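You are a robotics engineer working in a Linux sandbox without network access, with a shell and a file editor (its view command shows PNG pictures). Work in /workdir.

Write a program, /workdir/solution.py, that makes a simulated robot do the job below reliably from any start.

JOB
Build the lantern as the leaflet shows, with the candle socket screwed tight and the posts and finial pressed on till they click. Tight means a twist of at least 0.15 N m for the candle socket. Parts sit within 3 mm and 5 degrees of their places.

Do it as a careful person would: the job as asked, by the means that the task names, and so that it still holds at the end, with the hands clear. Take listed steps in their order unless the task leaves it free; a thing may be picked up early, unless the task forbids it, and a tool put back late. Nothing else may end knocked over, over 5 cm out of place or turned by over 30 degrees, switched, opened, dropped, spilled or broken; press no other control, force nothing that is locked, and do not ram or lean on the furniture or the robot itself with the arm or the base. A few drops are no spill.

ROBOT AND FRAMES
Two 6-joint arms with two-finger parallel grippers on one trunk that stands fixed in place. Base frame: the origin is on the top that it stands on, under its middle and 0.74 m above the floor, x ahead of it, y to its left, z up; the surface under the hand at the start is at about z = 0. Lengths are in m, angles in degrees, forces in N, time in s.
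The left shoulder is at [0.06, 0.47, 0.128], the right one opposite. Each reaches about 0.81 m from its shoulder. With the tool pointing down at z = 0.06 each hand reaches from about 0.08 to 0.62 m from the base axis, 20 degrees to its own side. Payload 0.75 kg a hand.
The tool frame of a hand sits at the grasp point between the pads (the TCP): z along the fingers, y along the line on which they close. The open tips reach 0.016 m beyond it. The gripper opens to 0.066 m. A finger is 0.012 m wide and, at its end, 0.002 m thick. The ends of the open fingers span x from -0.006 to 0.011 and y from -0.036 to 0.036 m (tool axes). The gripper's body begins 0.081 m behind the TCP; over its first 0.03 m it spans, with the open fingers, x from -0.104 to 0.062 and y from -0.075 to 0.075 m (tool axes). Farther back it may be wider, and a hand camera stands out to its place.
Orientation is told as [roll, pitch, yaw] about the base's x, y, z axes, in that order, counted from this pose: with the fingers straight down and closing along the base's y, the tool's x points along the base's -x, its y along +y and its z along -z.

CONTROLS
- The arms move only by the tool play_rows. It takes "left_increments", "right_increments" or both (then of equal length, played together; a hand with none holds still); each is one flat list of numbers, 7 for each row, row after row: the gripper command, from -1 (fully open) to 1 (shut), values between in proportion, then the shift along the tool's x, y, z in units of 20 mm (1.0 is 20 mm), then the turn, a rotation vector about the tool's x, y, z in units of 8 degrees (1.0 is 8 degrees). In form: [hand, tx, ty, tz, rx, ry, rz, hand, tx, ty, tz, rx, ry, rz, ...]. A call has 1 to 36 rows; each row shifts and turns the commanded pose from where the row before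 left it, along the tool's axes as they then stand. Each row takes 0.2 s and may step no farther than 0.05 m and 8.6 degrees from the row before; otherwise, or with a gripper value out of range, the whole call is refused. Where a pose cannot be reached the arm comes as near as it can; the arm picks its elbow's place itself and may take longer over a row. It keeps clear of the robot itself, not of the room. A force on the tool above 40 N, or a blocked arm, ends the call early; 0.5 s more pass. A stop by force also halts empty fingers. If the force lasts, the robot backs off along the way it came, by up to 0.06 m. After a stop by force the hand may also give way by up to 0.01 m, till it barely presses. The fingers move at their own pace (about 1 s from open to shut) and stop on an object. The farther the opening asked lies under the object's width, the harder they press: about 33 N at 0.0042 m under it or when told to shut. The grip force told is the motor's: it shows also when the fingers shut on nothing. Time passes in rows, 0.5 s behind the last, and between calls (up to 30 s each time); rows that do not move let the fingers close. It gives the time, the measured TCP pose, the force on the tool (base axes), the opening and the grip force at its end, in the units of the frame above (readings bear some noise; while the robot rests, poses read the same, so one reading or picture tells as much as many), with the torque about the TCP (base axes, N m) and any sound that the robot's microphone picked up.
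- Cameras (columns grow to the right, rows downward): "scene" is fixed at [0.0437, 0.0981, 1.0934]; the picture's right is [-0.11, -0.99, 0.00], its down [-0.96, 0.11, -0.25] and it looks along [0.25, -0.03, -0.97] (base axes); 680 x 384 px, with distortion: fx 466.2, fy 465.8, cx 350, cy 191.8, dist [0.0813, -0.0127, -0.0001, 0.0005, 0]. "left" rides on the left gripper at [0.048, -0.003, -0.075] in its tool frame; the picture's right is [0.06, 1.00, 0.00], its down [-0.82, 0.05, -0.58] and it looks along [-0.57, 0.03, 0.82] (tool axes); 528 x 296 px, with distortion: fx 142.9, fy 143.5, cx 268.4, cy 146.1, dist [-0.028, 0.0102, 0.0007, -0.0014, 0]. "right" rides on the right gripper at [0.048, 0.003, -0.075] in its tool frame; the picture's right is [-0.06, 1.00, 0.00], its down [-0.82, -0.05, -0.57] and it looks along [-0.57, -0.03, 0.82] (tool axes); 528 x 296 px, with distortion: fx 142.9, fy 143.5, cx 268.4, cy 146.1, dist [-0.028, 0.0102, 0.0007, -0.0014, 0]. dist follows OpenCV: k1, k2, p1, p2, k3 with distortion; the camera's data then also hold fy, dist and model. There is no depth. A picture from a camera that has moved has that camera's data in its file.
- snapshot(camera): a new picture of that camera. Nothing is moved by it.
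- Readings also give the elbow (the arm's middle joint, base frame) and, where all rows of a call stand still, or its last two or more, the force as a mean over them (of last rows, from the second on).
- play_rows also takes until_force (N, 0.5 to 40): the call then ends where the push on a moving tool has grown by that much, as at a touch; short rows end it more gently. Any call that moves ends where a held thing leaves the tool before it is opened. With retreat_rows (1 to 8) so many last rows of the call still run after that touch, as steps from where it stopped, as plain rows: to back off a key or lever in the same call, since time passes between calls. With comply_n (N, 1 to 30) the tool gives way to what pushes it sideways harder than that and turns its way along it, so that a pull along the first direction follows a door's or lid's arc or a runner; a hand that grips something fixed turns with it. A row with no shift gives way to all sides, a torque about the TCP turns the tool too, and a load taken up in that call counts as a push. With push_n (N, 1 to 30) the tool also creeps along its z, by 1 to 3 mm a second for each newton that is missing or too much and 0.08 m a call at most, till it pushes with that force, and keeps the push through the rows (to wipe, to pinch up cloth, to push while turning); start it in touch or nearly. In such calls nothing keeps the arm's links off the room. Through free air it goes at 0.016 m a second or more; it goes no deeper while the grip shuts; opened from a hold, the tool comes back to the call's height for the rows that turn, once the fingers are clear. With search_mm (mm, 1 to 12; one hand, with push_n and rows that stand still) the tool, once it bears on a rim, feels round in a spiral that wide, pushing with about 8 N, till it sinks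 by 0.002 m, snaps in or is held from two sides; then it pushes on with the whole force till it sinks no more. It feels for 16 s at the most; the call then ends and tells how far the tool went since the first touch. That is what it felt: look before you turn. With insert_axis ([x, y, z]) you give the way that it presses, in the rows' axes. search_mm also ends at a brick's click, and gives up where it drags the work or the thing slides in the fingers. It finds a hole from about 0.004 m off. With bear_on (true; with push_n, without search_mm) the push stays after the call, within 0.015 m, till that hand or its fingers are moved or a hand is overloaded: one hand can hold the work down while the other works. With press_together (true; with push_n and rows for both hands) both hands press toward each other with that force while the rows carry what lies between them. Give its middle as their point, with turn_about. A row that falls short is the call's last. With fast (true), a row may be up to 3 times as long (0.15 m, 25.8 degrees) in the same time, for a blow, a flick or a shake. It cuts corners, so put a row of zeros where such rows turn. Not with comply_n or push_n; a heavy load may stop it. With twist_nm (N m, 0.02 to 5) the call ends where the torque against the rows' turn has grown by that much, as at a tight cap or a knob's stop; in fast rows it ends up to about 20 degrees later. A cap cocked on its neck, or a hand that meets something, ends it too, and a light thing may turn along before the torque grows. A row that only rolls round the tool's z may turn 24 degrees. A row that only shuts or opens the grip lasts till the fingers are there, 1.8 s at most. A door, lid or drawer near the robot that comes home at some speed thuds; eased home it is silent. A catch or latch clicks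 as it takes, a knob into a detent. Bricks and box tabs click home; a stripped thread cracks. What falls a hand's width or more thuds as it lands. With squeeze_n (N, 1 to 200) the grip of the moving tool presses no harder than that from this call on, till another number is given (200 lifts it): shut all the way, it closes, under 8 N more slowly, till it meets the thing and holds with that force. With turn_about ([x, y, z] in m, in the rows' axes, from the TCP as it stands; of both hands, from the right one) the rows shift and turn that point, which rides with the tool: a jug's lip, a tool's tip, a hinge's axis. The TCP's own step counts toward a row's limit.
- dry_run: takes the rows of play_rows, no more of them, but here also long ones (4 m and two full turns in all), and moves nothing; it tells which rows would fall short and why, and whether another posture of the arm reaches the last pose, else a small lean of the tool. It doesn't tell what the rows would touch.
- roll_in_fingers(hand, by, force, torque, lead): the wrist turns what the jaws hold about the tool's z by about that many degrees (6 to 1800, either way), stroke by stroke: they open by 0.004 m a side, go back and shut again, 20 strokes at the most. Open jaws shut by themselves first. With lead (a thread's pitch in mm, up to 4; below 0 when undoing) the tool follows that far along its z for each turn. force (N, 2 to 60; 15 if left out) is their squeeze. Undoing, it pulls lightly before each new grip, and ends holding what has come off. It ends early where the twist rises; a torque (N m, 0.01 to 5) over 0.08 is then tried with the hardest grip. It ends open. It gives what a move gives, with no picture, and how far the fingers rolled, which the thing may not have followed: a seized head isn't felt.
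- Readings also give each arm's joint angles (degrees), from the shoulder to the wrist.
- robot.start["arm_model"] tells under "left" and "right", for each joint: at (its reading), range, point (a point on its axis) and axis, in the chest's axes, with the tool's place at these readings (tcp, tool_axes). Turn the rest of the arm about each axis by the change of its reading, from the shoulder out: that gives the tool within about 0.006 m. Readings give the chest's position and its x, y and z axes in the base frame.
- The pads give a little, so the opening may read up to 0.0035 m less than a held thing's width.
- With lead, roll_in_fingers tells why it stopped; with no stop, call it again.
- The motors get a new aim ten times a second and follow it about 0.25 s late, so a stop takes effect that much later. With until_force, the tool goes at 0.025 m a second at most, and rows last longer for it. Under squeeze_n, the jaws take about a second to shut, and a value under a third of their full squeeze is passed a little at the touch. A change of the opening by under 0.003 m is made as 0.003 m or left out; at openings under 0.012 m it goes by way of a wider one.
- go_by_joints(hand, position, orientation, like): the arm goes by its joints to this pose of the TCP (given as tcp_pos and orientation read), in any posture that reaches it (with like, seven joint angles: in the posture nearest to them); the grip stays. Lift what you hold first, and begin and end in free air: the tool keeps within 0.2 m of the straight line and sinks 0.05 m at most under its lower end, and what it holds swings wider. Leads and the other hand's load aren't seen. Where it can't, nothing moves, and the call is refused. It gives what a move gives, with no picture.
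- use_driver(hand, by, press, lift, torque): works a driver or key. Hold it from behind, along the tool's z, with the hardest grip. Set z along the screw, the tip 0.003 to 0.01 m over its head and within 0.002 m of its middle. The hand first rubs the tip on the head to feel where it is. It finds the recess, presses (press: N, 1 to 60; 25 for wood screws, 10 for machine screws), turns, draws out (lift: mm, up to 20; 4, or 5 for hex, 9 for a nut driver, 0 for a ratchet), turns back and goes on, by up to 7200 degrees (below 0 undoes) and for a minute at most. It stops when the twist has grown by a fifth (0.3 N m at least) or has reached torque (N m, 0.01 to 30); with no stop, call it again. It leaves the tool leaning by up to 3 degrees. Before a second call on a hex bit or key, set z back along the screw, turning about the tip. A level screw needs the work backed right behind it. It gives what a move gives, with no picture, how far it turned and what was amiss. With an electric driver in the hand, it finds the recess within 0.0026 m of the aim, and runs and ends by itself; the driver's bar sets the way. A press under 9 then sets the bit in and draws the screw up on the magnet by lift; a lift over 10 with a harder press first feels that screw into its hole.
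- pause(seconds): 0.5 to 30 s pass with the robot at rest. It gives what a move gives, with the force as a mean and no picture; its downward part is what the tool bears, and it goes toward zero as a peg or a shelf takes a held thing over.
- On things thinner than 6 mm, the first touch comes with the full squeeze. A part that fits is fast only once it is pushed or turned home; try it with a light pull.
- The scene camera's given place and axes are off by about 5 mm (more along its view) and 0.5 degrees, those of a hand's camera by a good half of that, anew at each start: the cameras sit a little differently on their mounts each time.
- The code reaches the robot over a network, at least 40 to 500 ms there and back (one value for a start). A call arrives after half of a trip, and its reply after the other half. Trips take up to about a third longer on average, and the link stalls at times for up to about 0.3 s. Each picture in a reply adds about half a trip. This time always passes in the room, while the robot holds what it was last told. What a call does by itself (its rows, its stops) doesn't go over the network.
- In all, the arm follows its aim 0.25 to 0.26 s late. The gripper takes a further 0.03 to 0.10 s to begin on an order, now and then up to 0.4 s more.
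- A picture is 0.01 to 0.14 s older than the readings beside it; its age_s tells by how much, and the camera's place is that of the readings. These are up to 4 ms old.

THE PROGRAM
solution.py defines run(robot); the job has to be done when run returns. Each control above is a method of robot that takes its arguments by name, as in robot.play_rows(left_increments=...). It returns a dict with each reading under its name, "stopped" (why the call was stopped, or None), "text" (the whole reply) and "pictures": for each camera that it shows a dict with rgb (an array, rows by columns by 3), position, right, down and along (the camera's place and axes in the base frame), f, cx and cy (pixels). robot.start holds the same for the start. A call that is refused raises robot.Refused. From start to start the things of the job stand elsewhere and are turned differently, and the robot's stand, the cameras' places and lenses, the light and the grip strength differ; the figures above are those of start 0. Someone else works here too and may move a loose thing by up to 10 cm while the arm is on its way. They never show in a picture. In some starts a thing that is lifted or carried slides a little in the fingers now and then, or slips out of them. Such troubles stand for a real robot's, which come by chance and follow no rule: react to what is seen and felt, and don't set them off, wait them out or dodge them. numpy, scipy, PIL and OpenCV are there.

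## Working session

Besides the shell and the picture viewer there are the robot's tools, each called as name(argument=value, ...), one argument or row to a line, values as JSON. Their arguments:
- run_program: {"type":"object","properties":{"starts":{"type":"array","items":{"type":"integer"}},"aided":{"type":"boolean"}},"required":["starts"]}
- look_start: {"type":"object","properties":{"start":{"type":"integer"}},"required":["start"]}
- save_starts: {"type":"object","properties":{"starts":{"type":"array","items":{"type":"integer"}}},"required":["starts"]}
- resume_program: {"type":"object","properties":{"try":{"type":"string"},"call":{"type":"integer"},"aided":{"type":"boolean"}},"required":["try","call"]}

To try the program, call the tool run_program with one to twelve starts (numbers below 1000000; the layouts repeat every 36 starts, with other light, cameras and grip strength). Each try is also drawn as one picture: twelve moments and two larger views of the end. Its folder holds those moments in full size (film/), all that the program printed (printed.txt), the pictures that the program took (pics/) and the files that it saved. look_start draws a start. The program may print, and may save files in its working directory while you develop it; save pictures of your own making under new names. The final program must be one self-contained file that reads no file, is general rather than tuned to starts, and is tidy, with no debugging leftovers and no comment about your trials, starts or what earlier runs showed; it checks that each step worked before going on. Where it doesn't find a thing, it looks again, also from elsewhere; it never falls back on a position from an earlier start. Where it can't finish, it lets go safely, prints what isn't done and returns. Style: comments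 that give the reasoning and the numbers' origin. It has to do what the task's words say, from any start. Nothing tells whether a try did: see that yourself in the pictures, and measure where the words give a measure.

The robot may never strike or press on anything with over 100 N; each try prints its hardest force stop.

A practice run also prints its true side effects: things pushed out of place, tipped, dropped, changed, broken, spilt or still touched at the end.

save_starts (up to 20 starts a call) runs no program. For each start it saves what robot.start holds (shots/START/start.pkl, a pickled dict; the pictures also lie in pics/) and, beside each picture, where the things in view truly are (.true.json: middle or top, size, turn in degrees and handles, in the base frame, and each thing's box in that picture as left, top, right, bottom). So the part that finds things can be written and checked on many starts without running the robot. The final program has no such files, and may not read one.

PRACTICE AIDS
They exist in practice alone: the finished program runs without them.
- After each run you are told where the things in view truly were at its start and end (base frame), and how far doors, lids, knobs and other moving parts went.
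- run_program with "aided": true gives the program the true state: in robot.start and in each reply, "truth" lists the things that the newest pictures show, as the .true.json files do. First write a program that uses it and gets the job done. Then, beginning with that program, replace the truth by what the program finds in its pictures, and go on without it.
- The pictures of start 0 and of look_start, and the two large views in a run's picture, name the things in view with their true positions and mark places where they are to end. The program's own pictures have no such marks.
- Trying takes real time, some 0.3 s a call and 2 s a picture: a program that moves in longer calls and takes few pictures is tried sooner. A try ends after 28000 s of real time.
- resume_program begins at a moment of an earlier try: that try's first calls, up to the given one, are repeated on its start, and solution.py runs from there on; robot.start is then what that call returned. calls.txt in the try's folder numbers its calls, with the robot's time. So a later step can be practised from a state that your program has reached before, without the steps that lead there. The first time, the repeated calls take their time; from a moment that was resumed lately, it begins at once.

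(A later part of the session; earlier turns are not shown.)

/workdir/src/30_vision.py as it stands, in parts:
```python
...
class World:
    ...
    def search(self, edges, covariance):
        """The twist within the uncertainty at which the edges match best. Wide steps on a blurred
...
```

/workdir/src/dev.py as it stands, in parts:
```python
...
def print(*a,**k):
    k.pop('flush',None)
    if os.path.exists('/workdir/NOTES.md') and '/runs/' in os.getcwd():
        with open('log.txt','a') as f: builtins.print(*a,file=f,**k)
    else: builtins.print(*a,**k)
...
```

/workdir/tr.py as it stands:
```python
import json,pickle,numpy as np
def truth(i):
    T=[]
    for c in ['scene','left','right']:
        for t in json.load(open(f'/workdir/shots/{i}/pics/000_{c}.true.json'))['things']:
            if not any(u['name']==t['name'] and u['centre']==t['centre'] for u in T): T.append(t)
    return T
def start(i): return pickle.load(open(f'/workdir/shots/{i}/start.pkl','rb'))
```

run_program(
  starts=[2,5,14,23],
  aided=true,
)

```text
start 2: the program ran to its end; ended at 345 s after 184 calls; force stops 0; side effects: far green is still touched; picture: runs/018_start2/film.png
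truly, at the start (base frame, m): lantern base middle [0.183, 0.166, 0.026], turned 35.0 degrees; drip dish middle [0.213, 0.371, 0.006], turned -79.0 degrees; lantern candle middle [0.451, 0.087, 0.031], turned -13.0 degrees; blue pane middle [0.177, -0.124, 0.072], turned -70.0 degrees; yellow pane middle [0.261, -0.093, 0.072], turned -70.0 degrees; red pane middle [0.219, -0.109, 0.072], turned -70.0 degrees; green pane middle [0.132, -0.141, 0.072], turned -70.0 degrees; top frame middle [0.45, -0.3, 0.007], turned -111.0 degrees; tin roof middle [0.195, -0.322, 0.04], turned 138.0 degrees; candle socket middle [0.378, -0.003, 0.015], turned -16.0 degrees; grooved post middle [0.364, 0.352, 0.088], turned -95.0 degrees; grooved post middle [0.359, 0.296, 0.088], turned -95.0 degrees; grooved post middle [0.354, 0.24, 0.088], turned -95.0 degrees; grooved post middle [0.35, 0.184, 0.088], turned -95.0 degrees; roof finial middle [0.454, 0.336, 0.013], turned 156.0 degrees; post holder middle [0.357, 0.268, 0.012], turned -95.0 degrees
truly, at the end (base frame, m): lantern base middle [0.187, 0.165, 0.026], turned 32.0 degrees; drip dish middle [0.213, 0.371, 0.006], turned -79.0 degrees; lantern candle middle [0.451, 0.087, 0.031], turned -13.0 degrees; blue pane middle [0.177, -0.124, 0.072], turned -70.0 degrees; yellow pane middle [0.261, -0.093, 0.072], turned -70.0 degrees; red pane middle [0.219, -0.109, 0.072], turned -70.0 degrees; green pane middle [0.238, 0.184, 0.252], turned -56.0 degrees; top frame middle [0.45, -0.3, 0.007], turned -111.0 degrees; tin roof middle [0.195, -0.322, 0.04], turned 138.0 degrees; candle socket middle [0.378, -0.003, 0.015], turned -16.0 degrees; grooved post middle [0.111, 0.182, 0.1], turned -147.0 degrees; grooved post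 middle [0.17, 0.089, 0.1], turned -148.0 degrees; grooved post middle [0.204, 0.241, 0.1], turned -147.0 degrees; grooved post middle [0.263, 0.148, 0.1], turned -148.0 degrees; roof finial middle [0.455, 0.338, 0.013], turned 107.0 degrees; pane holder middle [0.197, -0.117, 0.017], turned -70.0 degrees
TROUBLE green the green stops 16 mm short of its place

start 5: the program ran to its end; ended at 424 s after 213 calls; force stops 1, the hardest at 47 N; side effects: far blue is still touched; far post4 does not stay where it was left; far green does not stay where it was left; far post1 does not stay where it was left; picture: runs/018_start5/film.png
truly, at the start (base frame, m): lantern base middle [0.346, 0.062, 0.026], turned -100.0 degrees; drip dish middle [0.09, 0.207, 0.006], turned 69.0 degrees; lantern candle middle [0.487, 0.268, 0.031], turned 64.0 degrees; blue pane middle [0.288, -0.112, 0.072], turned -92.0 degrees; yellow pane middle [0.378, -0.116, 0.072], turned -92.0 degrees; red pane middle [0.333, -0.114, 0.072], turned -92.0 degrees; green pane middle [0.24, -0.11, 0.072], turned -92.0 degrees; top frame middle [0.446, -0.398, 0.007], turned 147.0 degrees; tin roof middle [0.141, -0.274, 0.04], turned 77.0 degrees; candle socket middle [0.451, 0.21, 0.015], turned 71.0 degrees; grooved post middle [0.38, 0.418, 0.088], turned -105.0 degrees; grooved post middle [0.365, 0.364, 0.088], turned -105.0 degrees; grooved post middle [0.351, 0.31, 0.088], turned -105.0 degrees; grooved post middle [0.336, 0.256, 0.088], turned -105.0 degrees; roof finial middle [0.183, 0.394, 0.013], turned 2.0 degrees; pane holder middle [0.309, -0.113, 0.017], turned -92.0 degrees
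truly, at the end (base frame, m): lantern base middle [0.348, 0.062, 0.03], turned -101.0 degrees; drip dish middle [0.09, 0.207, 0.006], turned 69.0 degrees; lantern candle middle [0.487, 0.268, 0.031], turned 64.0 degrees; blue pane middle [0.358, 0.111, 0.206], turned -9.0 degrees; yellow pane middle [0.378, -0.116, 0.072], turned -92.0 degrees; red pane middle [0.333, -0.114, 0.072], turned -92.0 degrees; green pane middle [0.299, 0.071, 0.107], turned -101.0 degrees; top frame middle [0.446, -0.398, 0.007], turned 147.0 degrees; tin roof middle [0.141, -0.274, 0.04], turned 77.0 degrees; candle socket middle [0.451, 0.21, 0.015], turned 71.0 degrees; grooved post middle [0.288, 0.018, 0.107], turned 170.0 degrees; grooved post middle [0.396, -0.003, 0.101], turned -102.0 degrees; grooved post middle [0.417, 0.105, 0.101], turned -101.0 degrees; grooved post middle [0.309, 0.126, 0.107], turned -101.0 degrees; roof finial middle [0.183, 0.394, 0.013], turned 2.0 degrees; pane holder middle [0.309, -0.113, 0.017], turned -92.0 degrees
TROUBLE blue a move was cut short: stopped in row 19 (left hand): the force on the tool passed its limit at 47 N (the readings are from after the stop); the commanded pose is now the measured one

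start 14: the program ran to its end; ended at 452 s after 281 calls; force stops 0; side effects: far red is still touched; picture: runs/018_start14/film.png
truly, at the start (base frame, m): lantern base middle [0.224, 0.061, 0.026], turned 81.0 degrees; drip dish middle [0.18, 0.28, 0.006], turned -154.0 degrees; lantern candle middle [0.323, 0.506, 0.031], turned -72.0 degrees; blue pane middle [0.312, -0.113, 0.072], turned -100.0 degrees; yellow pane middle [0.4, -0.129, 0.072], turned -100.0 degrees; red pane middle [0.356, -0.121, 0.072], turned -100.0 degrees; green pane middle [0.265, -0.104, 0.072], turned -100.0 degrees; top frame middle [0.465, -0.332, 0.007], turned -180.0 degrees; tin roof middle [0.188, -0.296, 0.04], turned 87.0 degrees; candle socket middle [0.373, 0.433, 0.015], turned -139.0 degrees; grooved post middle [0.273, 0.382, 0.088], turned -93.0 degrees; grooved post middle [0.27, 0.326, 0.088], turned -93.0 degrees; grooved post middle [0.267, 0.27, 0.088], turned -93.0 degrees; grooved post middle [0.265, 0.214, 0.088], turned -93.0 degrees; roof finial middle [0.353, 0.209, 0.013], turned -89.0 degrees; pane holder middle [0.332, -0.117, 0.017], turned -100.0 degrees
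truly, at the end (base frame, m): lantern base middle [0.224, 0.061, 0.026], turned 81.0 degrees; drip dish middle [0.18, 0.28, 0.006], turned -154.0 degrees; blue pane middle [0.232, 0.114, 0.1], turned -9.0 degrees; yellow pane middle [0.395, -0.128, 0.072], turned -101.0 degrees; red pane middle [0.215, 0.006, 0.257], turned -8.0 degrees; green pane middle [0.17, 0.07, 0.1], turned -99.0 degrees; top frame middle [0.465, -0.332, 0.007], turned -180.0 degrees; tin roof middle [0.188, -0.296, 0.04], turned 87.0 degrees; candle socket middle [0.373, 0.433, 0.015], turned -139.0 degrees; grooved post middle [0.269, -0.002, 0.1], turned 171.0 degrees; grooved post middle [0.161, 0.015, 0.1], turned 172.0 degrees; grooved post middle [0.178, 0.123, 0.1], turned 172.0 degrees; grooved post middle [0.286, 0.106, 0.1], turned -99.0 degrees; roof finial middle [0.358, 0.209, 0.013], turned -26.0 degrees; pane holder middle [0.329, -0.115, 0.017], turned -100.0 degrees; post holder middle [0.267, 0.3, 0.012], turned -93.0 degrees
TROUBLE red the red stops 13 mm short of its place

start 23: the program ran to its end; ended at 187 s after 111 calls; force stops 1, the hardest at 40 N; side effects: far post1 is still touched; picture: runs/018_start23/film.png
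truly, at the start (base frame, m): lantern base middle [0.259, 0.052, 0.026], turned 84.0 degrees; drip dish middle [0.458, 0.058, 0.006], turned 69.0 degrees; lantern candle middle [0.502, 0.249, 0.031], turned -47.0 degrees; blue pane middle [0.35, -0.116, 0.072], turned -86.0 degrees; yellow pane middle [0.439, -0.11, 0.072], turned -86.0 degrees; red pane middle [0.394, -0.113, 0.072], turned -86.0 degrees; green pane middle [0.302, -0.119, 0.072], turned -86.0 degrees; top frame middle [0.39, -0.287, 0.007], turned 91.0 degrees; tin roof middle [0.045, -0.2, 0.04], turned 19.0 degrees; candle socket middle [0.216, 0.457, 0.015], turned -86.0 degrees; grooved post middle [0.346, 0.387, 0.088], turned -108.0 degrees; grooved post middle [0.329, 0.334, 0.088], turned -108.0 degrees; grooved post middle [0.312, 0.281, 0.088], turned -108.0 degrees; grooved post middle [0.294, 0.228, 0.088], turned -108.0 degrees; roof finial middle [0.182, 0.263, 0.013], turned -11.0 degrees; pane holder middle [0.371, -0.114, 0.017], turned -86.0 degrees
truly, at the end (base frame, m): lantern base middle [0.259, 0.052, 0.026], turned 85.0 degrees; drip dish middle [0.458, 0.058, 0.006], turned 69.0 degrees; lantern candle middle [0.502, 0.249, 0.031], turned -47.0 degrees; blue pane middle [0.35, -0.116, 0.072], turned -86.0 degrees; yellow pane middle [0.439, -0.11, 0.072], turned -86.0 degrees; red pane middle [0.394, -0.113, 0.072], turned -86.0 degrees; green pane middle [0.302, -0.119, 0.072], turned -86.0 degrees; top frame middle [0.39, -0.287, 0.007], turned 91.0 degrees; tin roof middle [0.045, -0.2, 0.04], turned 19.0 degrees; candle socket middle [0.216, 0.457, 0.015], turned -86.0 degrees; grooved post middle [0.354, 0.387, 0.089], turned -108.0 degrees; grooved post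 middle [0.319, 0.102, 0.1], turned -96.0 degrees; grooved post middle [0.308, -0.008, 0.1], turned 175.0 degrees; grooved post middle [0.199, 0.003, 0.1], turned 175.0 degrees; roof finial middle [0.181, 0.258, 0.013], turned -74.0 degrees; pane holder middle [0.371, -0.114, 0.017], turned -86.0 degrees
TROUBLE post3 a move was cut short: stopped in row 8 (left hand): the force on the tool passed its limit at 40 N (the readings are from after the stop); the commanded pose is now the measured one
```

```bash
cd /workdir; sed -n '/checkpoint survey/,/checkpoint post0/p' runs/018_start2/log.txt | cut -c1-200; echo ......; sed -n '/checkpoint post3/,$p' runs/018_start2/log.txt | cut -c1-200 | head -60
```

```text
== checkpoint survey call 20 cpu 6
[(np.float64(0.0035846792656540924), 0, 0), (np.float64(0.01155106342761825), 0, 1), (np.float64(0.007681493874334363), 0, 2), (np.float64(0.0035318440122651335), 0, 3)]
PLAN post0 left lean 0 0 cost 0.0
  #21 t57 play l rows11  F[-1 -2  3] w35.0 g0  
     travel err [-0.1 -2.6 -2.3]mm [-0.2 0.7 -0.0]d
  look12 l base:- post0:0.81(0.1mm 0.4d)
  #23 t60 play l rows5  F[ 1 -1  3] w35.0 g0  
     arrive err [-0.4 1.0 -0.7]mm [0.2 0.2 0.0]d
  #24 t62 play l rows8  F[ 1 -1  3] w35.0 g0  
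     slide err [0.2 0.7 1.0]mm [0.1 0.1 0.0]d
  look13 l post0:0.85(0.0mm 0.1d)
  #26 t64 play l rows3 {'squeeze_n': 200} F[ 1 -1  4] w22.1 g33  
  #27 t66 play l rows4  F[-1 -1 -4] w22.1 g33  
     slide err [-0.7 -0.5 1.4]mm [-0.1 0.1 -0.2]d
  #28 t71 play l rows22  F[ 0 -1  4] w22.1 g33  
     travel err [0.1 2.9 -1.2]mm [0.7 -1.0 0.1]d
  #29 t76 play r rows19  F[1 1 5] w65.9 g0  
  look14 l base:0.97(0.0mm 0.0d) post0:0.91(0.4mm 0.5d)
  look15 r base:0.93(0.0mm 0.0d) post0:0.97(0.2mm 0.2d)
  #32 t80 play l rows5  F[ 0 -1  2] w22.1 g33  
     arrive err [0.8 0.3 -0.1]mm [0.0 0.0 -0.1]d
  look16 l base:0.97(0.0mm 0.0d) post0:0.88(0.0mm 0.1d)
  look17 r base:0.91(0.0mm 0.0d) post0:0.91(0.1mm 0.1d)
  #35 t83 play l rows5  F[0 1 2] w22.1 g33  
     arrive err [1.7 0.8 -1.0]mm [0.1 0.2 -0.1]d
  #36 t85 play l rows5  F[0 0 3] w22.1 g33  
     arrive err [0.6 -0.9 -0.1]mm [-0.1 -0.1 -0.2]d
  #37 t87 play l rows5  F[0 0 3] w22.1 g33  
     arrive err [0.4 -0.7 0.8]mm [0.2 -0.0 -0.1]d
  #38 t89 play l rows9  F[ 1 -1 11] w22.1 g33  
     slide err [-0.0 -0.2 3.1]mm [-0.1 0.0 -0.0]d
   short 1.1
  look18 r base:0.90(0.0mm 0.0d) post0:0.90(0.5mm 0.1d)
  look19 l base:0.91(0.0mm 0.0d) post0:0.96(0.6mm 0.2d)
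  RESULT post0 [0.7 -0.3 0.8]mm [-0.1 -0.0 0.1]d
   TRUE grooved post [-55.0446  55.6335 101.    ] yaw -180.0 tilt 0 [0.023, 0.178] base ([0.183, 0.166, 0.026], 35.0)
  #41 t93 play l rows6  F[ 1  0 17] w22.1 g33  
  #42 t95 play l rows6  F[ 1  2 19] w22.1 g33  {'heard': 'snap'}
  #43 t97 play l rows6  F[ 1 -1 -2] w22.1 g33  
  #44 t99 play l rows3  F[ 1  0 -2] w35.0 g0  
  #45 t101 play l rows6  F[ 1  1 -5] w35.0 g0  
     slide err [-0.6 0.0 0.8]mm [-0.3 -0.1 0.2]d
  look20 l base:0.96(0.0mm 0.0d) post0:0.88(1.3mm 0.5d)
  RESULT post0 [0.8 -0.4 -0.7]mm [0.2 0.0 -0.1]d
   TRUE grooved post [-55.0446  55.6335 100.    ] yaw -180.0 tilt 0 [0.022, 0.177] base ([0.183, 0.166, 0.026], 35.0)
== checkpoint post0 call 46 cpu 8
......
== checkpoint post3 call 116 cpu 13
[[0.9429 1.1104 0.9705 1.1152]
 [0.8239 0.9914 0.8515 0.9962]
 [1.0174 1.1896 1.0497 1.1944]
 [1.0779 1.2814 1.1371 1.2669]]
PLAN green left lean 40 40 cost 1.1
  #117 t232 play r rows23  F[ 1  2 -5] w65.9 g0  
  #118 t235 play l rows13  F[0 0 3] w18.2 g0  
     travel err [0.4 -1.4 -2.8]mm [0.7 -0.6 0.1]d
  look48 l base:- green:0.96(1.0mm 0.7d)
  #120 t238 play l rows5  F[ 0 -1  4] w18.2 g0  
     arrive err [0.7 -0.4 -2.0]mm [-0.0 -0.2 -0.0]d
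  #121 t240 play l rows8  F[ 0 -2  4] w18.2 g0  
     slide err [0.3 0.4 0.1]mm [-0.1 -0.0 -0.1]d
  look49 l green:0.90(1.9mm 0.2d)
  #123 t242 play l rows3 {'squeeze_n': 200} F[ 0 -2  4] w2.4 g33  
  #124 t244 play l rows5  F[ 0  0 -5] w2.4 g33  
     slide err [-0.7 0.7 0.5]mm [-0.0 0.1 0.0]d
  #125 t250 play l rows22  F[ 3 -4  4] w2.4 g33  
     travel err [0.4 4.6 0.1]mm [-1.1 0.6 0.0]d
  #126 t256 play r rows28  F[  0 -12  -1] w65.9 g0  
  look50 l base:- post0:- post1:0.92(0.1mm 0.1d) post2:- post3:0.53(0.0mm 0.0d) green:0.86(3.6mm 0.5d)
  look51 r base:1.00(0.0mm 0.0d) post0:0.96(0.9mm 0.3d) post1:0.81(0.3mm 0.1d) post2:0.97(0.1mm 0.1d) post3:0.87(0.2mm 0.3d) green:0.54(0.0mm 0.0d)
  #129 t260 play l rows5  F[ 2 -2  2] w2.6 g33  
     arrive err [1.5 1.1 0.8]mm [0.1 -0.5 0.5]d
  #130 t262 play l rows5  F[ 3 -5  4] w2.6 g33  
     arrive err [1.6 0.3 -0.6]mm [0.4 -0.3 0.3]d
  look52 l base:- post0:- post1:0.96(0.1mm 0.0d) post2:- post3:0.58(0.2mm 0.1d) green:0.66(2.8mm 1.2d)
  look53 r base:1.00(0.0mm 0.0d) post0:0.96(0.1mm 0.3d) post1:0.80(0.1mm 0.1d) post2:0.94(0.1mm 0.1d) post3:0.83(0.1mm 0.1d) green:0.49(0.0mm 0.0d)
  #133 t265 play l rows5  F[ 3 -4  3] w2.6 g33  
     arrive err [1.3 0.7 0.5]mm [0.0 -0.2 0.0]d
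  #134 t267 play l rows5  F[ 3 -4  4] w2.6 g33  
     arrive err [1.3 0.7 0.4]mm [0.0 -0.1 0.2]d
  #135 t269 play l rows5  F[ 3 -2  5] w2.6 g33  
     arrive err [0.4 1.0 0.6]mm [0.1 0.3 0.2]d
  #136 t272 play l rows8  F[ 2  4 19] w2.6 g33  
     slide err [-0.2 -1.5 19.0]mm [-2.9 -2.0 -0.3]d
   short 19.0
  look54 r base:- post0:0.00(0.0mm 0.0d) post1:0.23(0.0mm 0.0d) post2:0.35(0.0mm 0.0d) post3:0.09(0.0mm 0.0d) green:0.54(0.0mm 0.0d)
  look55 l base:- post0:- post1:0.54(0.0mm 0.0d) post2:- post3:0.47(0.0mm 0.0d) green:0.61(3.2mm 1.3d)
  #139 t275 play l rows3  F[-4  4 -5] w2.4 g33  
     slide err [-4.3 -4.4 -1.5]mm [-0.2 0.0 -0.8]d
  #140 t277 play l rows5  F[ 1 -4  4] w2.4 g33  
     travel err [-4.6 -3.4 -0.5]mm [-0.2 0.4 -0.5]d
  look56 l base:- post0:- post1:0.93(0.0mm 0.1d) post2:- post3:0.54(0.0mm 0.0d) green:0.81(2.1mm 1.2d)
  look57 r base:- post0:0.96(0.1mm 0.1d) post1:0.70(0.1mm 0.0d) post2:0.94(0.2mm 0.1d) post3:0.78(0.1mm 0.1d) green:0.54(0.0mm 0.0d)
  #143 t280 play l rows5  F[ 2 -5  4] w2.4 g33  
     arrive err [0.8 -0.2 -0.3]mm [-0.2 -0.1 -0.2]d
  look58 l base:0.88(0.0mm 0.0d) post0:- post1:0.96(0.1mm 0.1d) post2:- post3:0.60(0.2mm 0.0d) green:0.86(0.7mm 0.2d)
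  look59 r base:- post0:0.96(0.0mm 0.1d) post1:0.81(0.0mm 0.0d) post2:0.90(0.1mm 0.0d) post3:0.82(0.0mm 0.0d) green:0.54(0.0mm 0.0d)
  #146 t285 play l rows8  F[ 4 -4  3] w2.4 g33  
     slide err [0.5 0.3 -0.2]mm [0.1 -0.1 -0.0]d
   short -0.2
  #147 t290 play l rows21  F[-4  9 18] w2.4 g33  
     slide err [2.4 -1.6 10.1]mm [-1.4 -1.0 -0.0]d
   short 8.1
  look60 r base:- post0:0.10(0.0mm 0.0d) post1:0.43(0.0mm 0.0d) post2:0.51(0.1mm 0.0d) post3:0.28(0.1mm 0.0d) green:0.56(5.4mm 2.8d)
  look61 l base:1.00(0.0mm 0.0d) post0:- post1:0.54(0.0mm 0.0d) post2:0.33(0.0mm 0.0d) post3:- green:-
  #150 t295 play l rows14  F[-3  4 -6] w2.4 g33  
     slide err [0.9 0.4 -0.0]mm [-0.0 -0.2 -0.0]d
```

```bash
cd /workdir; python3 lk.py 018_start2/ 52,53,54,55 post0,post1,post2,post3,green && echo ok
```

```text
Traceback (most recent call last):
  File "/workdir/lk.py", line 15, in <module>
    job,pic,T=load(run,n,not(len(sys.argv)>5 and sys.argv[5]=='b'));w=job.world
              ~~~~^^^^^^^^^^^^^^^^^^^^^^^^^^^^^^^^^^^^^^^^^^^^^^^^^
  File "/workdir/lk.py", line 5, in load
    class R:
  File "/workdir/lk.py", line 6, in R
    start=pickle.load(open(run+'/start.pkl','rb'));Refused=Exception
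                      ~~~~^^^^^^^^^^^^^^^^^^^^^^^
NotADirectoryError: [Errno 20] Not a directory: 'runs/018_start2/calls.txt/start.pkl'
```

```bash
cd /workdir; sed -i "s|def rundir(x): .*|def rundir(x): return 'runs/%s_start%s'%tuple(x.split('_')) if '_' in x else sorted(_g.glob('runs/%s*'%x))[0]|" lk.py; python3 lk.py 018_2 52,53,54,55 post0,post1,post2,post3,green && echo ok
```

```text
ok
```

View /workdir/v/a.png

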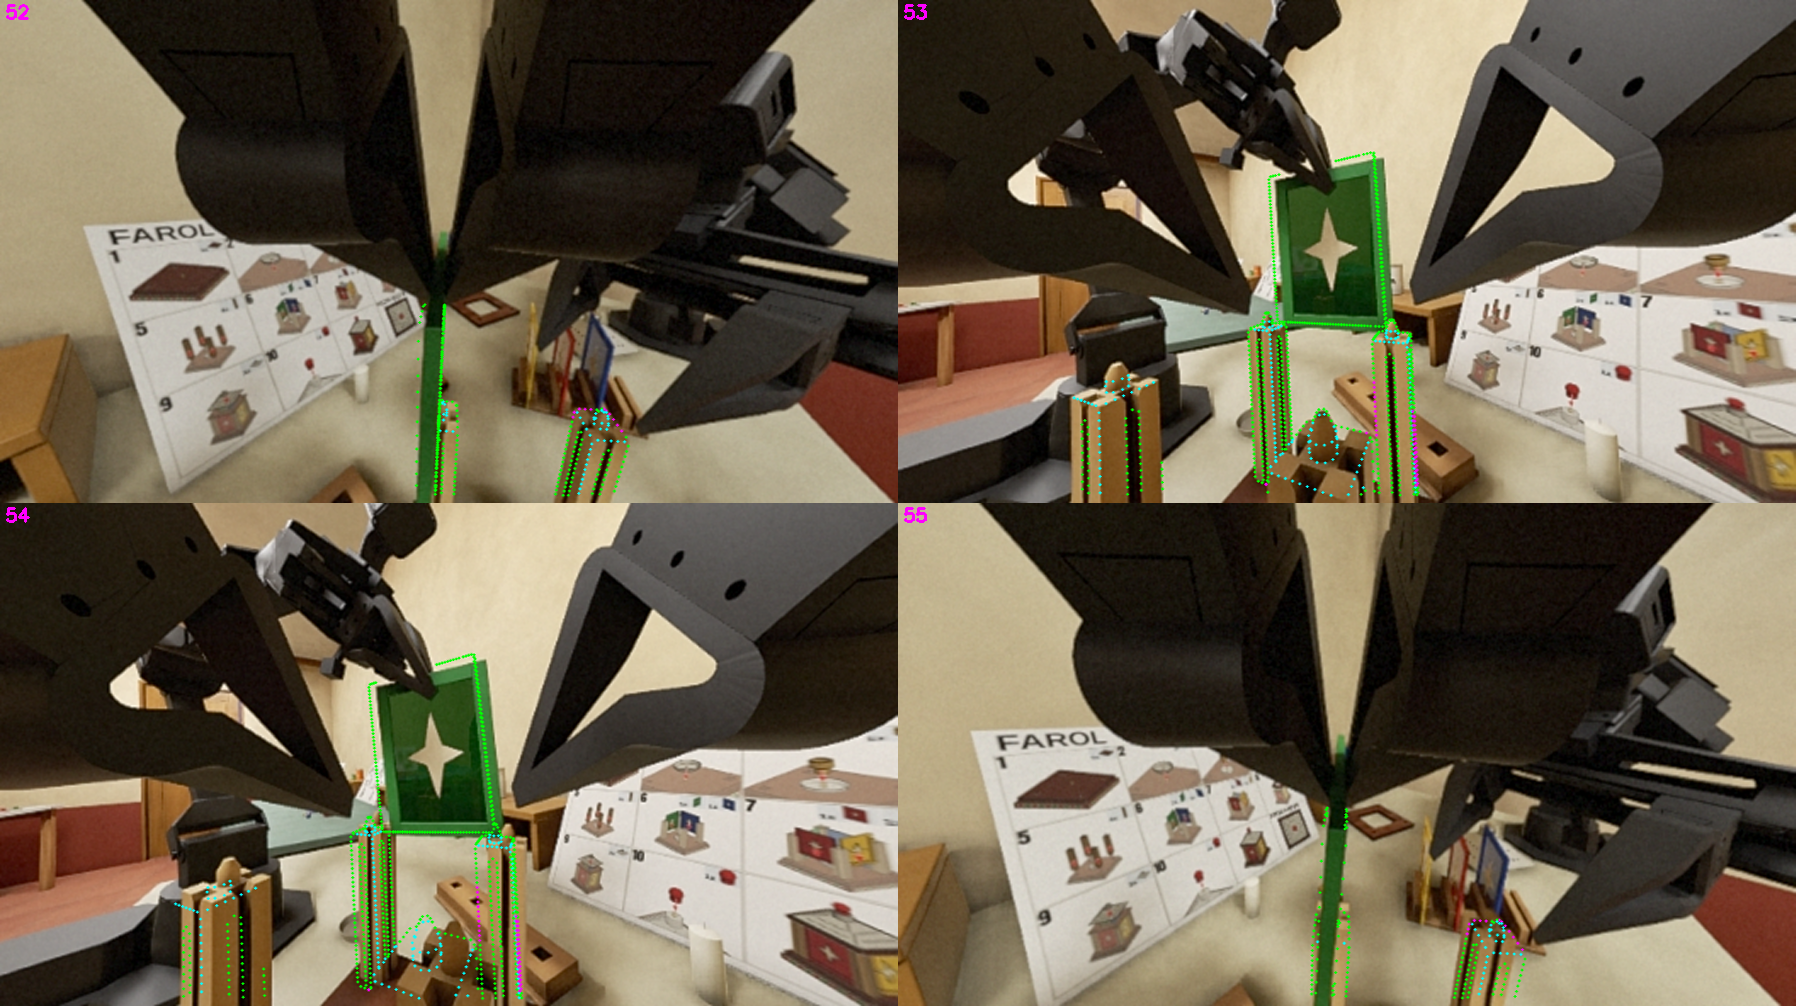

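```bash
cd /workdir; cat > lg.py <<'E'
import sys,re
# lg.py RUN_START from_cp [to_cp] : compact log
r='runs/%s_start%s/log.txt'%tuple(sys.argv[1].split('_'));L=open(r).read().split('\n')
a=0 if sys.argv[2]=='-' else next(i for i,l in enumerate(L) if sys.argv[2] in l)
b=next((i for i,l in enumerate(L) if i>a and len(sys.argv)>3 and sys.argv[3] in l),len(L))
out=[]
for l in L[a:b+1]:
    if 'arrive err' in l or (re.search(r'play . rows5  ',l) and 'stop' not in l): continue
    l=re.sub(r' \w+:-','',l);l=l.replace('(0.0mm 0.0d)','').replace(' play','').replace('mm ',' ').replace('rows','r')
    if ' err ' in l and out: out[-1]+=' '+l.strip()
    else: out.append(l.strip())
print('\n'.join(l[:220] for l in out))
E
python3 lg.py 018_5 'checkpoint post3' | head -60; python3 -c "
from tr import *
for t in truth(2): print(t['name'],t['size'])"
```

```text
== checkpoint post3 call 123 cpu 12
[[2.8366 2.7897 2.193  2.105 ]
[   inf 3.7501    inf 2.1   ]
[3.1052 3.0998 1.92   1.9192]
[2.3588 2.3535 1.1737 1.1729]]
PLAN green left lean 40 40 cost 1.2
#124 t245 r r21  F[-1  2 -5] w65.9 g0
#125 t250 l r19  F[ 1 -2  2] w18.3 g0 travel err [-0.5 -0.2 -4.3] [0.7 -0.3 -0.1]d
look49 l green:0.87(0.1 0.1d)
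#130 t259 l r8  F[ 0 -2  4] w18.3 g0 slide err [1.0 -0.6 0.5] [-0.0 -0.1 0.2]d
look50 l green:0.72(0.1 0.1d)
#132 t261 l r3 {'squeeze_n': 200} F[0 2 3] w2.7 g22 slide err [0.4 -0.0 -2.1] [0.2 -0.1 0.0]d
#134 t269 l r22  F[ 7 -7  4] w2.7 g22 travel err [-0.6 1.9 0.5] [-0.5 0.0 0.1]d
#135 t275 r r25  F[ 1 -9 -1] w65.9 g0
look51 l post0:0.64(0.4 0.3d) post1:0.72(1.0 0.2d) green:0.80(13.3 3.9d)
look52 r base:0.73 post0:0.89(1.0 0.4d) post1:0.87(0.3 0.3d) post2:0.79(0.5 0.2d) post3:0.94(0.4 0.2d) green:0.54
look53 l post0:0.92(0.0 0.1d) post1:0.70(0.1 0.2d) green:0.63(0.4 0.2d)
look54 r base:0.78 post0:0.92(0.1 0.0d) post1:0.89(0.1 0.2d) post2:0.73(0.2 0.1d) post3:0.90(0.2 0.1d) green:0.43
#146 t292 l r8  F[ 6  0 11] w2.7 g22 slide err [-0.8 0.3 13.5] [-1.7 -0.8 0.3]d
short 13.5
look55 r base:0.77 post0:0.88(0.3 0.0d) post1:0.79(0.1 0.1d) post2:0.77(0.1 0.1d) post3:0.92(0.1 0.1d) green:0.95(10.7 3.1d)
look56 l post0:0.86(0.1 0.0d) post1:0.69(0.1 0.0d) green:0.71(1.9 1.0d)
#149 t295 l r4  F[-6  7 -6] w2.7 g22 slide err [-4.0 0.7 -0.6] [-0.1 0.4 -0.1]d travel err [-6.7 -1.5 -1.0] [0.2 0.3 -0.8]d
look57 l post0:0.34 post1:0.67 green:0.83(8.3 2.5d)
look58 r base:0.77 post0:0.91(0.1 0.0d) post1:0.81(0.1 0.0d) post2:0.78(0.1 0.0d) post3:0.92(0.1 0.0d) green:0.95(5.7 1.8d)
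look59 l post0:0.79 post1:0.72(0.0 0.1d) green:0.88(0.3 0.2d)
look60 r base:0.79 post0:0.91 post1:0.79(0.3 0.0d) post2:0.81 post3:0.91(0.1 0.0d) green:0.99(1.0 0.0d)
#158 t309 l r9  F[ 4 -5  4] w2.7 g21 slide err [0.0 -0.1 0.9] [0.1 0.0 -0.0]d
short 0.9
#159 t314 l r21  F[1 2 6] w2.7 g22 slide err [0.8 -0.6 3.3] [-0.1 0.2 -0.2]d
short 1.3
look61 r base:0.88 post0:0.94 post1:0.80 post2:0.61 post3:0.93 green:0.89(0.8 0.1d)
look62 l base:0.94 post1:0.89(0.0 0.1d) post3:0.67(0.1 0.2d)
RESULT green [-0.4 -0.7 1.0] [-0.3 0.4 -0.2]d
TRUE green pane [  0.3401 -53.7576 100.    ] yaw 0.0 tilt 0 [0.036, 0.164] base ([0.345, 0.062, 0.026], -100.0)
#162 t317 l r3  F[1 0 4] w17.5 g0
#163 t320 l r6  F[ 0  0 -5] w17.5 g0 slide err [-0.4 -1.7 -0.0] [-0.2 0.3 -0.1]d
look63 l base:1.00 green:0.83(1.0 0.3d)
RESULT green [-0.7 -0.9 0.1] [-0.5 0.3 -0.2]d
TRUE green pane [  0.5137 -54.7425 100.    ] yaw 0.0 tilt 0 [0.036, 0.164] base ([0.345, 0.062, 0.026], -100.0)
== checkpoint green call 164 cpu 16
PLAN blue left lean 40 40 cost 1.9
#165 t326 r r25  F[4 0 3] w65.9 g0
#166 t329 l r11  F[0 0 3] w17.5 g0 travel err [0.3 -1.0 -4.0] [0.4 -0.1 -0.1]d
look64 l blue:0.77
#170 t336 l r8  F[ 1 -2  5] w17.5 g0 slide err [0.8 -0.1 3.0] [-0.4 -0.1 -0.2]d
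look65 l blue:0.83(0.1 0.0d)
#172 t339 l r3 {'squeeze_n': 200} F[ 0 -1  4] w2.7 g22 slide err [0.1 0.1 3.8] [-0.2 -0.2 -0.0]d
#174 t348 l r29  F[  5 -11   5] w2.7 g22 travel err [0.8 2.9 2.8] [-1.0 0.1 0.2]d
#175 t354 r r27  F[-7 -7 -1] w65.9 g0
look66 l post1:0.84 post2:0.66 blue:0.73(13.5 2.6d)
look67 r base:1.00 post0:0.90(0.0 0.1d) post1:0.51 post2:0.89(0.2 0.4d) post3:0.73 blue:0.54
look68 l post1:0.80 post2:1.00 blue:0.90(1.0 0.5d)
look69 r base:1.00 post0:0.84(0.0 0.1d) post1:0.44 post2:0.88(0.0 0.2d) post3:0.73 blue:0.30
#190 t378 l r6  F[-1 -4 10] w2.7 g22 slide err [2.0 1.2 10.2] [-1.0 -0.9 -0.1]d
short 10.2
look70 r base:0.12 post0:0.09 post1:0.09 post2:0.07 post3:0.14 blue:0.19
look71 l post1:0.05 post2:0.50 blue:0.83(2.8 0.8d)
#193 t382 l r4  F[-4  8 -6] w2.7 g22 slide err [2.7 0.4 -6.2] [0.5 0.4 0.2]d
#194 t388 r r27  F[ 5 -1  5] w65.9 g0 travel err [3.9 1.7 -6.4] [0.5 0.4 0.7]d
lantern base [0.168, 0.168, 0.052]
drip dish [0.056, 0.056, 0.012]
lantern candle [0.02, 0.02, 0.061]
blue pane [0.096, 0.004, 0.128]
yellow pane [0.096, 0.004, 0.128]
red pane [0.096, 0.004, 0.128]
green pane [0.096, 0.004, 0.128]
top frame [0.144, 0.144, 0.013]
tin roof [0.132, 0.132, 0.079]
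candle socket [0.029, 0.029, 0.039]
grooved post [0.023, 0.023, 0.155]
grooved post [0.023, 0.023, 0.155]
grooved post [0.023, 0.023, 0.155]
grooved post [0.023, 0.023, 0.155]
roof finial [0.028, 0.028, 0.034]
post holder [0.216, 0.06, 0.024]
```

```bash
cd /workdir; python3 lg.py 018_23 'checkpoint post2'; for s in 2 5 14 23; do grep -B1 -h "snap" runs/018_start$s/log.txt | cut -c1-100 | grep -v '^--'; done; grep -h "short" runs/018_start*/log.txt | tr '\n' ' '
```

```text
== checkpoint post2 call 104 cpu 12
[(np.float64(0.01054283202506946), 0, 0)]
PLAN post0 left lean -1 0 cost 0.0
#105 t183 l r18  F[2 0 4] w35.3 g0 travel err [-0.2 -0.7 -2.1] [-1.2 0.1 -0.2]d
look41 l base:0.76 post0:0.25
#108 t187 l r8  F[-1  0  0] w35.3 g0 stopped in row 8 (left hand): the force on the tool passed its limit at 40 N (the readings are from after the stop); the commanded pose is now the measured one {'stops so far': '1, th
TROUBLE post3 a move was cut short: stopped in row 8 (left hand): the force on the tool passed its limit at 40 N (the readings are from after the stop); the commanded pose is now the measured one
look42 s base:0.94
look43 l base:0.81
look44 r base:0.76

  #41 t93 play l rows6  F[ 1  0 17] w22.1 g33  
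  #42 t95 play l rows6  F[ 1  2 19] w22.1 g33  {'heard': 'snap'}
   TRUE grooved post [-56.4527 -54.4711 101.    ] yaw -180.0 tilt 0 [0.023, 0.178] base ([0.183, 0.1
  #65 t138 play l rows6  F[ 0  1 17] w22.1 g33  {'heard': 'snap'}
   TRUE grooved post [ 54.4864  53.4063 101.    ] yaw -180.0 tilt 1 [0.023, 0.178] base ([0.183, 0.1
  #90 t182 play l rows6  F[-3  5 14] w22.1 g33  {'heard': 'snap'}
   TRUE grooved post [ 53.6519 -55.8791 101.    ] yaw -181.0 tilt 0 [0.023, 0.178] base ([0.183, 0.1
  #112 t218 play l rows6  F[-1  2 14] w22.2 g33  {'heard': 'snap'}
   TRUE grooved post [ 55.3872  54.445  101.    ] yaw -1.0 tilt 0 [0.023, 0.178] base ([0.346, 0.062
  #40 t84 play l rows6  F[-2  4 15] w21.8 g22  {'heard': 'snap'}
  #68 t142 play l rows6  F[-1  2 15] w22.2 g22  
  #69 t144 play l rows6  F[-2  3 21] w22.2 g22  {'heard': 'snap'}
   TRUE grooved post [-54.445   55.3872 101.    ] yaw 0.0 tilt 0 [0.023, 0.178] base ([0.346, 0.062,
  #97 t197 play l rows6  F[ 0 -1 16] w22.2 g22  {'heard': 'snap'}
   TRUE grooved post [-54.2287 -55.2562 101.    ] yaw 0.0 tilt 0 [0.023, 0.178] base ([0.346, 0.062,
  #119 t232 play l rows6  F[-2  4 14] w22.2 g22  {'heard': 'snap'}
   TRUE grooved post [-56.1725 -54.4578 101.    ] yaw 90.0 tilt 0 [0.023, 0.178] base ([0.224, 0.061
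  #85 t132 play l rows6  F[-2  4 15] w22.1 g33  {'heard': 'snap'}
   TRUE grooved post [-56.4332  55.8596 101.    ] yaw 91.0 tilt 0 [0.023, 0.178] base ([0.224, 0.061
  #114 t187 play l rows6  F[ 1 -3 18] w22.1 g33  {'heard': 'snap'}
   TRUE grooved post [ 54.1449 -54.1971 101.    ] yaw -180.0 tilt 0 [0.023, 0.178] base ([0.224, 0.0
  #137 t220 play l rows6  F[-4  7 14] w22.1 g33  {'heard': 'snap'}
   TRUE grooved post [ 54.1449 -54.1971 100.    ] yaw -180.0 tilt 0 [0.022, 0.177] base ([0.224, 0.0
  #160 t257 play l rows6  F[ 0  1 17] w22.1 g34  {'heard': 'snap'}
  #46 t84 play l rows6  F[-2  4 15] w22.0 g30  
  #47 t85 play l rows6  F[-6 10 20] w22.0 g30  {'heard': 'snap'}
  #75 t133 play l rows6  F[ 1 -1 15] w22.3 g31  
  #76 t135 play l rows6  F[ 2 -5 26] w22.3 g30  {'heard': 'snap'}
   TRUE grooved post [-54.0429  55.5011 100.    ] yaw 90.0 tilt 0 [0.022, 0.177] base ([0.259, 0.052
  #100 t172 play l rows6  F[-3  4 14] w22.3 g30  {'heard': 'snap'}
   short 9.6    short 9.3    short 7.5    short 0.7    short 0.7    short 1.1    short 0.6    short 1.1    short -0.2    short 12.9    short 1.3    short -0.7    short 13.3    short 14.2    short 13.7    short 13.2 TROUBLE red the red stops 13 mm short of its place    short 1.1    short 1.1    short 1.5    short 1.2    short 19.0    short -0.2    short 8.1    short 6.6    short 16.0 TROUBLE green the green stops 16 mm short of its place    short 1.5    short 1.2    short 1.6 TROUBLE post3 a move was cut short: stopped in row 8 (left hand): the force on the tool passed its limit at 40 N (the readings are from after the stop); the commanded pose is now the measured one    short 1.3    short 1.2    short 1.5    short 0.8    short 13.5    short 0.9    short 1.3    short 10.2    short -2.4 TROUBLE blue a move was cut short: stopped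 in row 19 (left hand): the force on the tool passed its limit at 47 N (the readings are from after the stop); the commanded pose is now the measured one 
```

```bash
cd /workdir; python3 lg.py 018_14 'checkpoint survey' 'checkpoint post0' | cut -c1-170; python3 lg.py 018_23 - 'checkpoint survey' | grep look; python3 lk.py 018_23 41,43 post0,holder 220 && cp v/a.png v/b.png
```

```text
== checkpoint survey call 24 cpu 5
[(np.float64(0.013217378761672779), 0, 0), (np.float64(0.07572385377413912), 0, 1), (np.float64(0.3523594344826035), 0, 2), (np.float64(0.025074509514456254), 0, 3)]
PLAN post0 left lean 21 20 cost 0.4
#25 t54 l r13  F[ 1 -3  4] w35.0 g0 travel err [-0.5 -2.9 -0.5] [-0.5 0.2 -0.0]d
look14 l base:0.87(0.1 0.0d) post0:0.84(1.1 0.8d)
#28 t58 l r8  F[2 2 5] w35.0 g0 slide err [-0.3 -0.9 1.3] [0.3 0.1 -0.1]d
look15 l post0:0.87(0.1 0.4d)
#30 t60 l r3 {'squeeze_n': 200} F[2 1 5] w22.2 g33
#31 t61 l r4  F[ 1  1 -6] w22.1 g33 slide err [-1.0 0.7 -0.8] [0.2 0.2 0.1]d
#32 t68 l r32  F[-1  0  2] w22.1 g33 travel err [1.1 0.6 -6.3] [1.6 -0.0 0.1]d
#33 t77 r r36  F[ 1  0 -4] w66.0 g0
#34 t82 r r19  F[0 0 3] w66.0 g0
look16 l base:0.88 post0:0.89(5.1 2.8d)
look17 r base:0.75(0.5 0.0d) post0:0.88(0.6 0.9d)
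look18 l base:0.98 post0:0.70(0.3 0.1d)
look19 r base:0.74 post0:0.81(0.3 0.4d)
#46 t96 l r8  F[ 4 -6 13] w22.1 g33 slide err [0.3 -4.5 11.6] [-1.5 -0.2 0.3]d
short 9.6
look20 r base:0.77 post0:0.89(8.4 3.9d)
look21 l base:0.99 post0:0.82(1.3 0.5d)
#49 t98 l r4  F[-2  0 -5] w22.1 g34 slide err [-4.6 -2.8 -2.4] [0.4 0.4 -0.3]d travel err [-4.9 -2.2 -1.7] [0.6 0.5 -0.3]d
look22 l base:0.95 post0:0.86(2.5 2.0d)
look23 r base:0.79 post0:0.81(0.4 0.7d)
look24 l base:0.94 post0:0.76(0.1 0.1d)
look25 r base:0.74 post0:0.84(0.1 0.3d)
#60 t110 l r8  F[ 4 -5 14] w22.1 g33 slide err [1.1 -4.8 11.3] [-1.7 -0.0 0.3]d
short 9.3
look26 r base:0.76 post0:0.88(9.1 4.6d)
look27 l base:1.00 post0:0.80(1.5 0.8d)
#63 t112 l r4  F[-1 -1 -6] w22.1 g33 slide err [-1.9 -1.1 -3.2] [0.5 0.4 -0.1]d travel err [-1.0 -1.7 -0.7] [0.1 0.1 -0.4]d
look28 l base:0.88 post0:0.75(2.1 1.4d)
look29 r base:0.83 post0:0.84(0.4 0.6d)
look30 l base:1.00 post0:0.76(0.1 0.1d)
look31 r base:0.76 post0:0.85(0.1 0.1d)
#72 t121 l r8  F[ 3 -2 11] w22.1 g32 slide err [0.5 -3.8 9.5] [-1.3 0.1 0.4]d
short 7.5
look32 r base:0.79 post0:0.90(7.0 3.3d)
look33 l base:0.98 post0:0.82(0.9 0.4d)
#75 t123 l r4  F[-1  0 -6] w22.1 g34 slide err [-1.5 -0.6 -0.6] [0.4 0.2 -0.0]d travel err [-0.9 -1.8 0.1] [-0.0 0.1 -0.3]d
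look34 l base:1.00 post0:0.88(6.1 0.6d)
look35 r base:0.88 post0:0.94(0.8 0.6d)
look36 l base:1.00 post0:0.89(0.1 0.0d)
look37 r base:0.86 post0:0.92(0.1 0.1d)
#82 t129 l r9  F[0 0 6] w22.1 g33 slide err [0.6 -0.5 2.7] [-0.2 0.0 0.0]d
short 0.7
look38 r base:0.86 post0:0.94(1.3 0.5d)
look39 l base:0.98 post0:0.90(0.6 0.2d)
RESULT post0 [0.7 -0.8 1.8] [0.1 -0.1 0.1]d
TRUE grooved post [-56.1725 -54.4578 101.    ] yaw 90.0 tilt 0 [0.023, 0.178] base ([0.224, 0.061, 0.026], 81.0)
#85 t132 l r6  F[-2  4 15] w22.1 g33  {'heard': 'snap'}
#86 t133 l r6  F[ 0  2 -1] w22.1 g32
#87 t135 l r3  F[-1  2 -2] w35.1 g0
#88 t136 l r6  F[ 0  2 -6] w35.1 g0 slide err [0.0 0.9 -1.9] [0.2 0.2 0.5]d
look40 l base:1.00 post0:0.87(0.4 0.4d)
RESULT post0 [0.1 -0.5 0.2] [-0.1 0.1 0.3]d
TRUE grooved post [-55.1848 -54.3013 100.    ] yaw 90.0 tilt 0 [0.022, 0.177] base ([0.224, 0.061, 0.026], 81.0)
== checkpoint post0 call 89 cpu 11
look1 s base:0.95(0.3 0.7d) frame:0.89(1.9 0.1d) holder:0.88(1.9 0.1d)
look3 l base:0.90(0.3 0.1d) frame:0.89(1.1 0.1d) holder:0.89(0.6 0.1d)
look5 r base:0.89(0.5 0.1d) frame:0.96(0.8 0.0d) holder:0.87(0.7 0.1d)
look6 l base:0.96(0.6 0.1d) frame:0.96(1.0 0.2d) holder:0.93(0.7 0.1d) dish:0.83(1.4 0.0d) socket:0.74(0.4 4.4d) finial:0.95(1.2 0.4d) candle:0.83(0.7 0.0d) post0:0.78(2.3 8.5d) post1:0.33 post2:0.48 post3:0.81(0.5 1.6d)
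look7 l base:0.95(0.1 0.0d) frame:0.60(0.3 0.1d) holder:0.79(0.1 0.0d) dish:0.87(0.4 0.0d) candle:0.92(0.8 0.0d) roof:0.94(1.9 0.3d) post2:0.92(0.9 0.2d) post3:0.81(0.4 0.3d) green:0.56(0.2 0.2d) blue:0.73(0.8 2.2d) red:
look8 l base:0.85(0.1 0.0d) frame:1.00(0.1 0.0d) holder:1.00(0.1 0.0d) dish:0.85 finial:0.87(0.1 0.3d) roof:0.90(0.5 0.0d) post3:1.00(0.0 0.2d) green:0.59(0.7 0.2d) yellow:0.46(0.1 0.0d)
look9 l base:0.83(0.1 0.0d) frame:0.87(0.1 0.0d) dish:0.89(0.1 0.0d) candle:0.88(0.1 0.0d) roof:0.96(0.1 0.1d) post2:0.76(0.1 0.4d) post3:0.90(0.1 0.7d) green:0.70(0.1 0.0d) blue:0.86(0.1 0.2d) red:0.76(0.3 0.3d) yellow:
look10 r base:0.98(0.6 0.0d) frame:0.92(0.4 0.0d) holder:0.96(0.5 0.0d) dish:0.82(0.1 0.0d) finial:1.00(0.4 0.1d) post3:0.96(0.3 0.2d) green:0.96(0.2 0.2d) blue:0.95(1.6 0.7d) red:0.97(0.5 0.5d) yellow:0.87(3.7 0.3d)
look11 r base:0.92(0.4 0.1d) frame:1.00(0.5 0.0d) holder:0.84(0.5 0.1d) dish:0.85(0.2 0.0d) candle:0.61(0.4 0.0d) post0:0.84(5.0 1.3d) post1:0.83(0.8 1.1d) post2:0.94(0.4 0.4d) post3:0.87(0.5 0.1d) green:1.00(0.5 0.2d) b
look12 r base:0.96(0.1 0.0d) holder:0.94(0.1 0.0d) dish:0.80(0.1 0.0d) socket:0.72(0.3 0.0d) finial:0.77(0.1 0.1d) roof:0.83(1.2 0.1d) post2:0.67(0.2 0.2d) post3:0.86(0.1 0.1d) green:0.90(0.1 0.0d) blue:0.97(0.3 0.2d) re
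look13 r base:0.96(0.1 0.0d) holder:0.73(0.1 0.0d) dish:0.91(0.1 0.0d) socket:0.60(0.3 0.0d) finial:0.86(0.1 0.0d) candle:0.83(0.2 0.0d) post0:0.71(1.7 0.5d) post1:0.96(0.5 0.5d) post2:1.00(0.2 0.0d) post3:0.91(0.1 0.0d)
```

View /workdir/v/b.png

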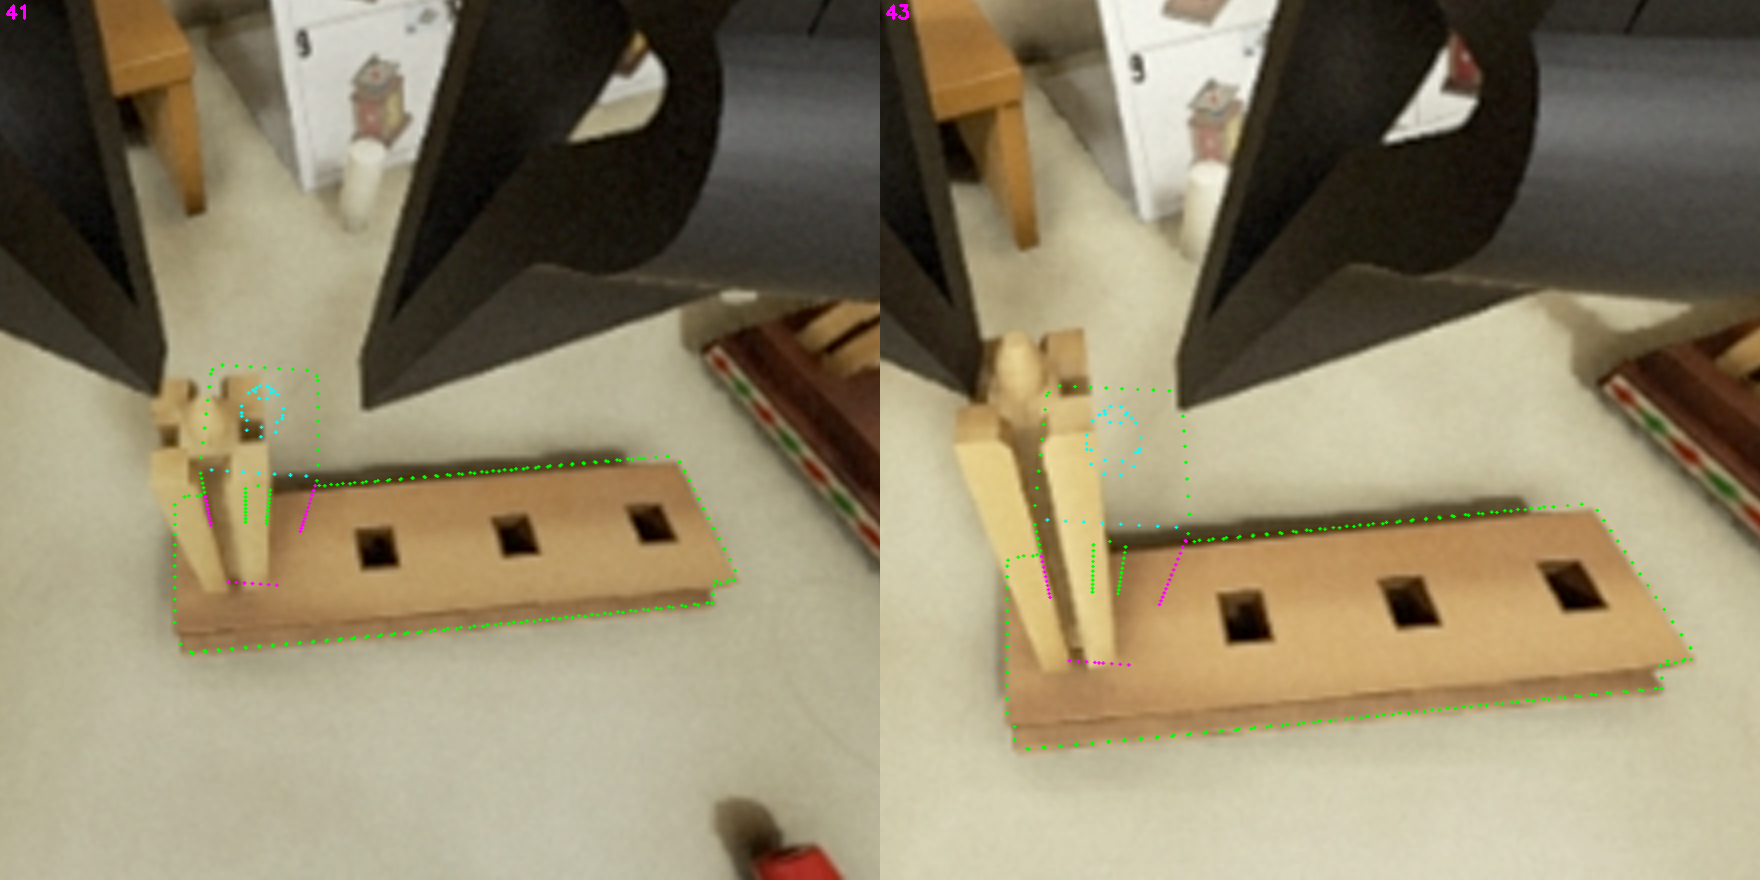

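```bash
cd /workdir; python3 lk.py 018_14 16,17,19,20,34,35 base,post0 150
```

```text
(no output)
```

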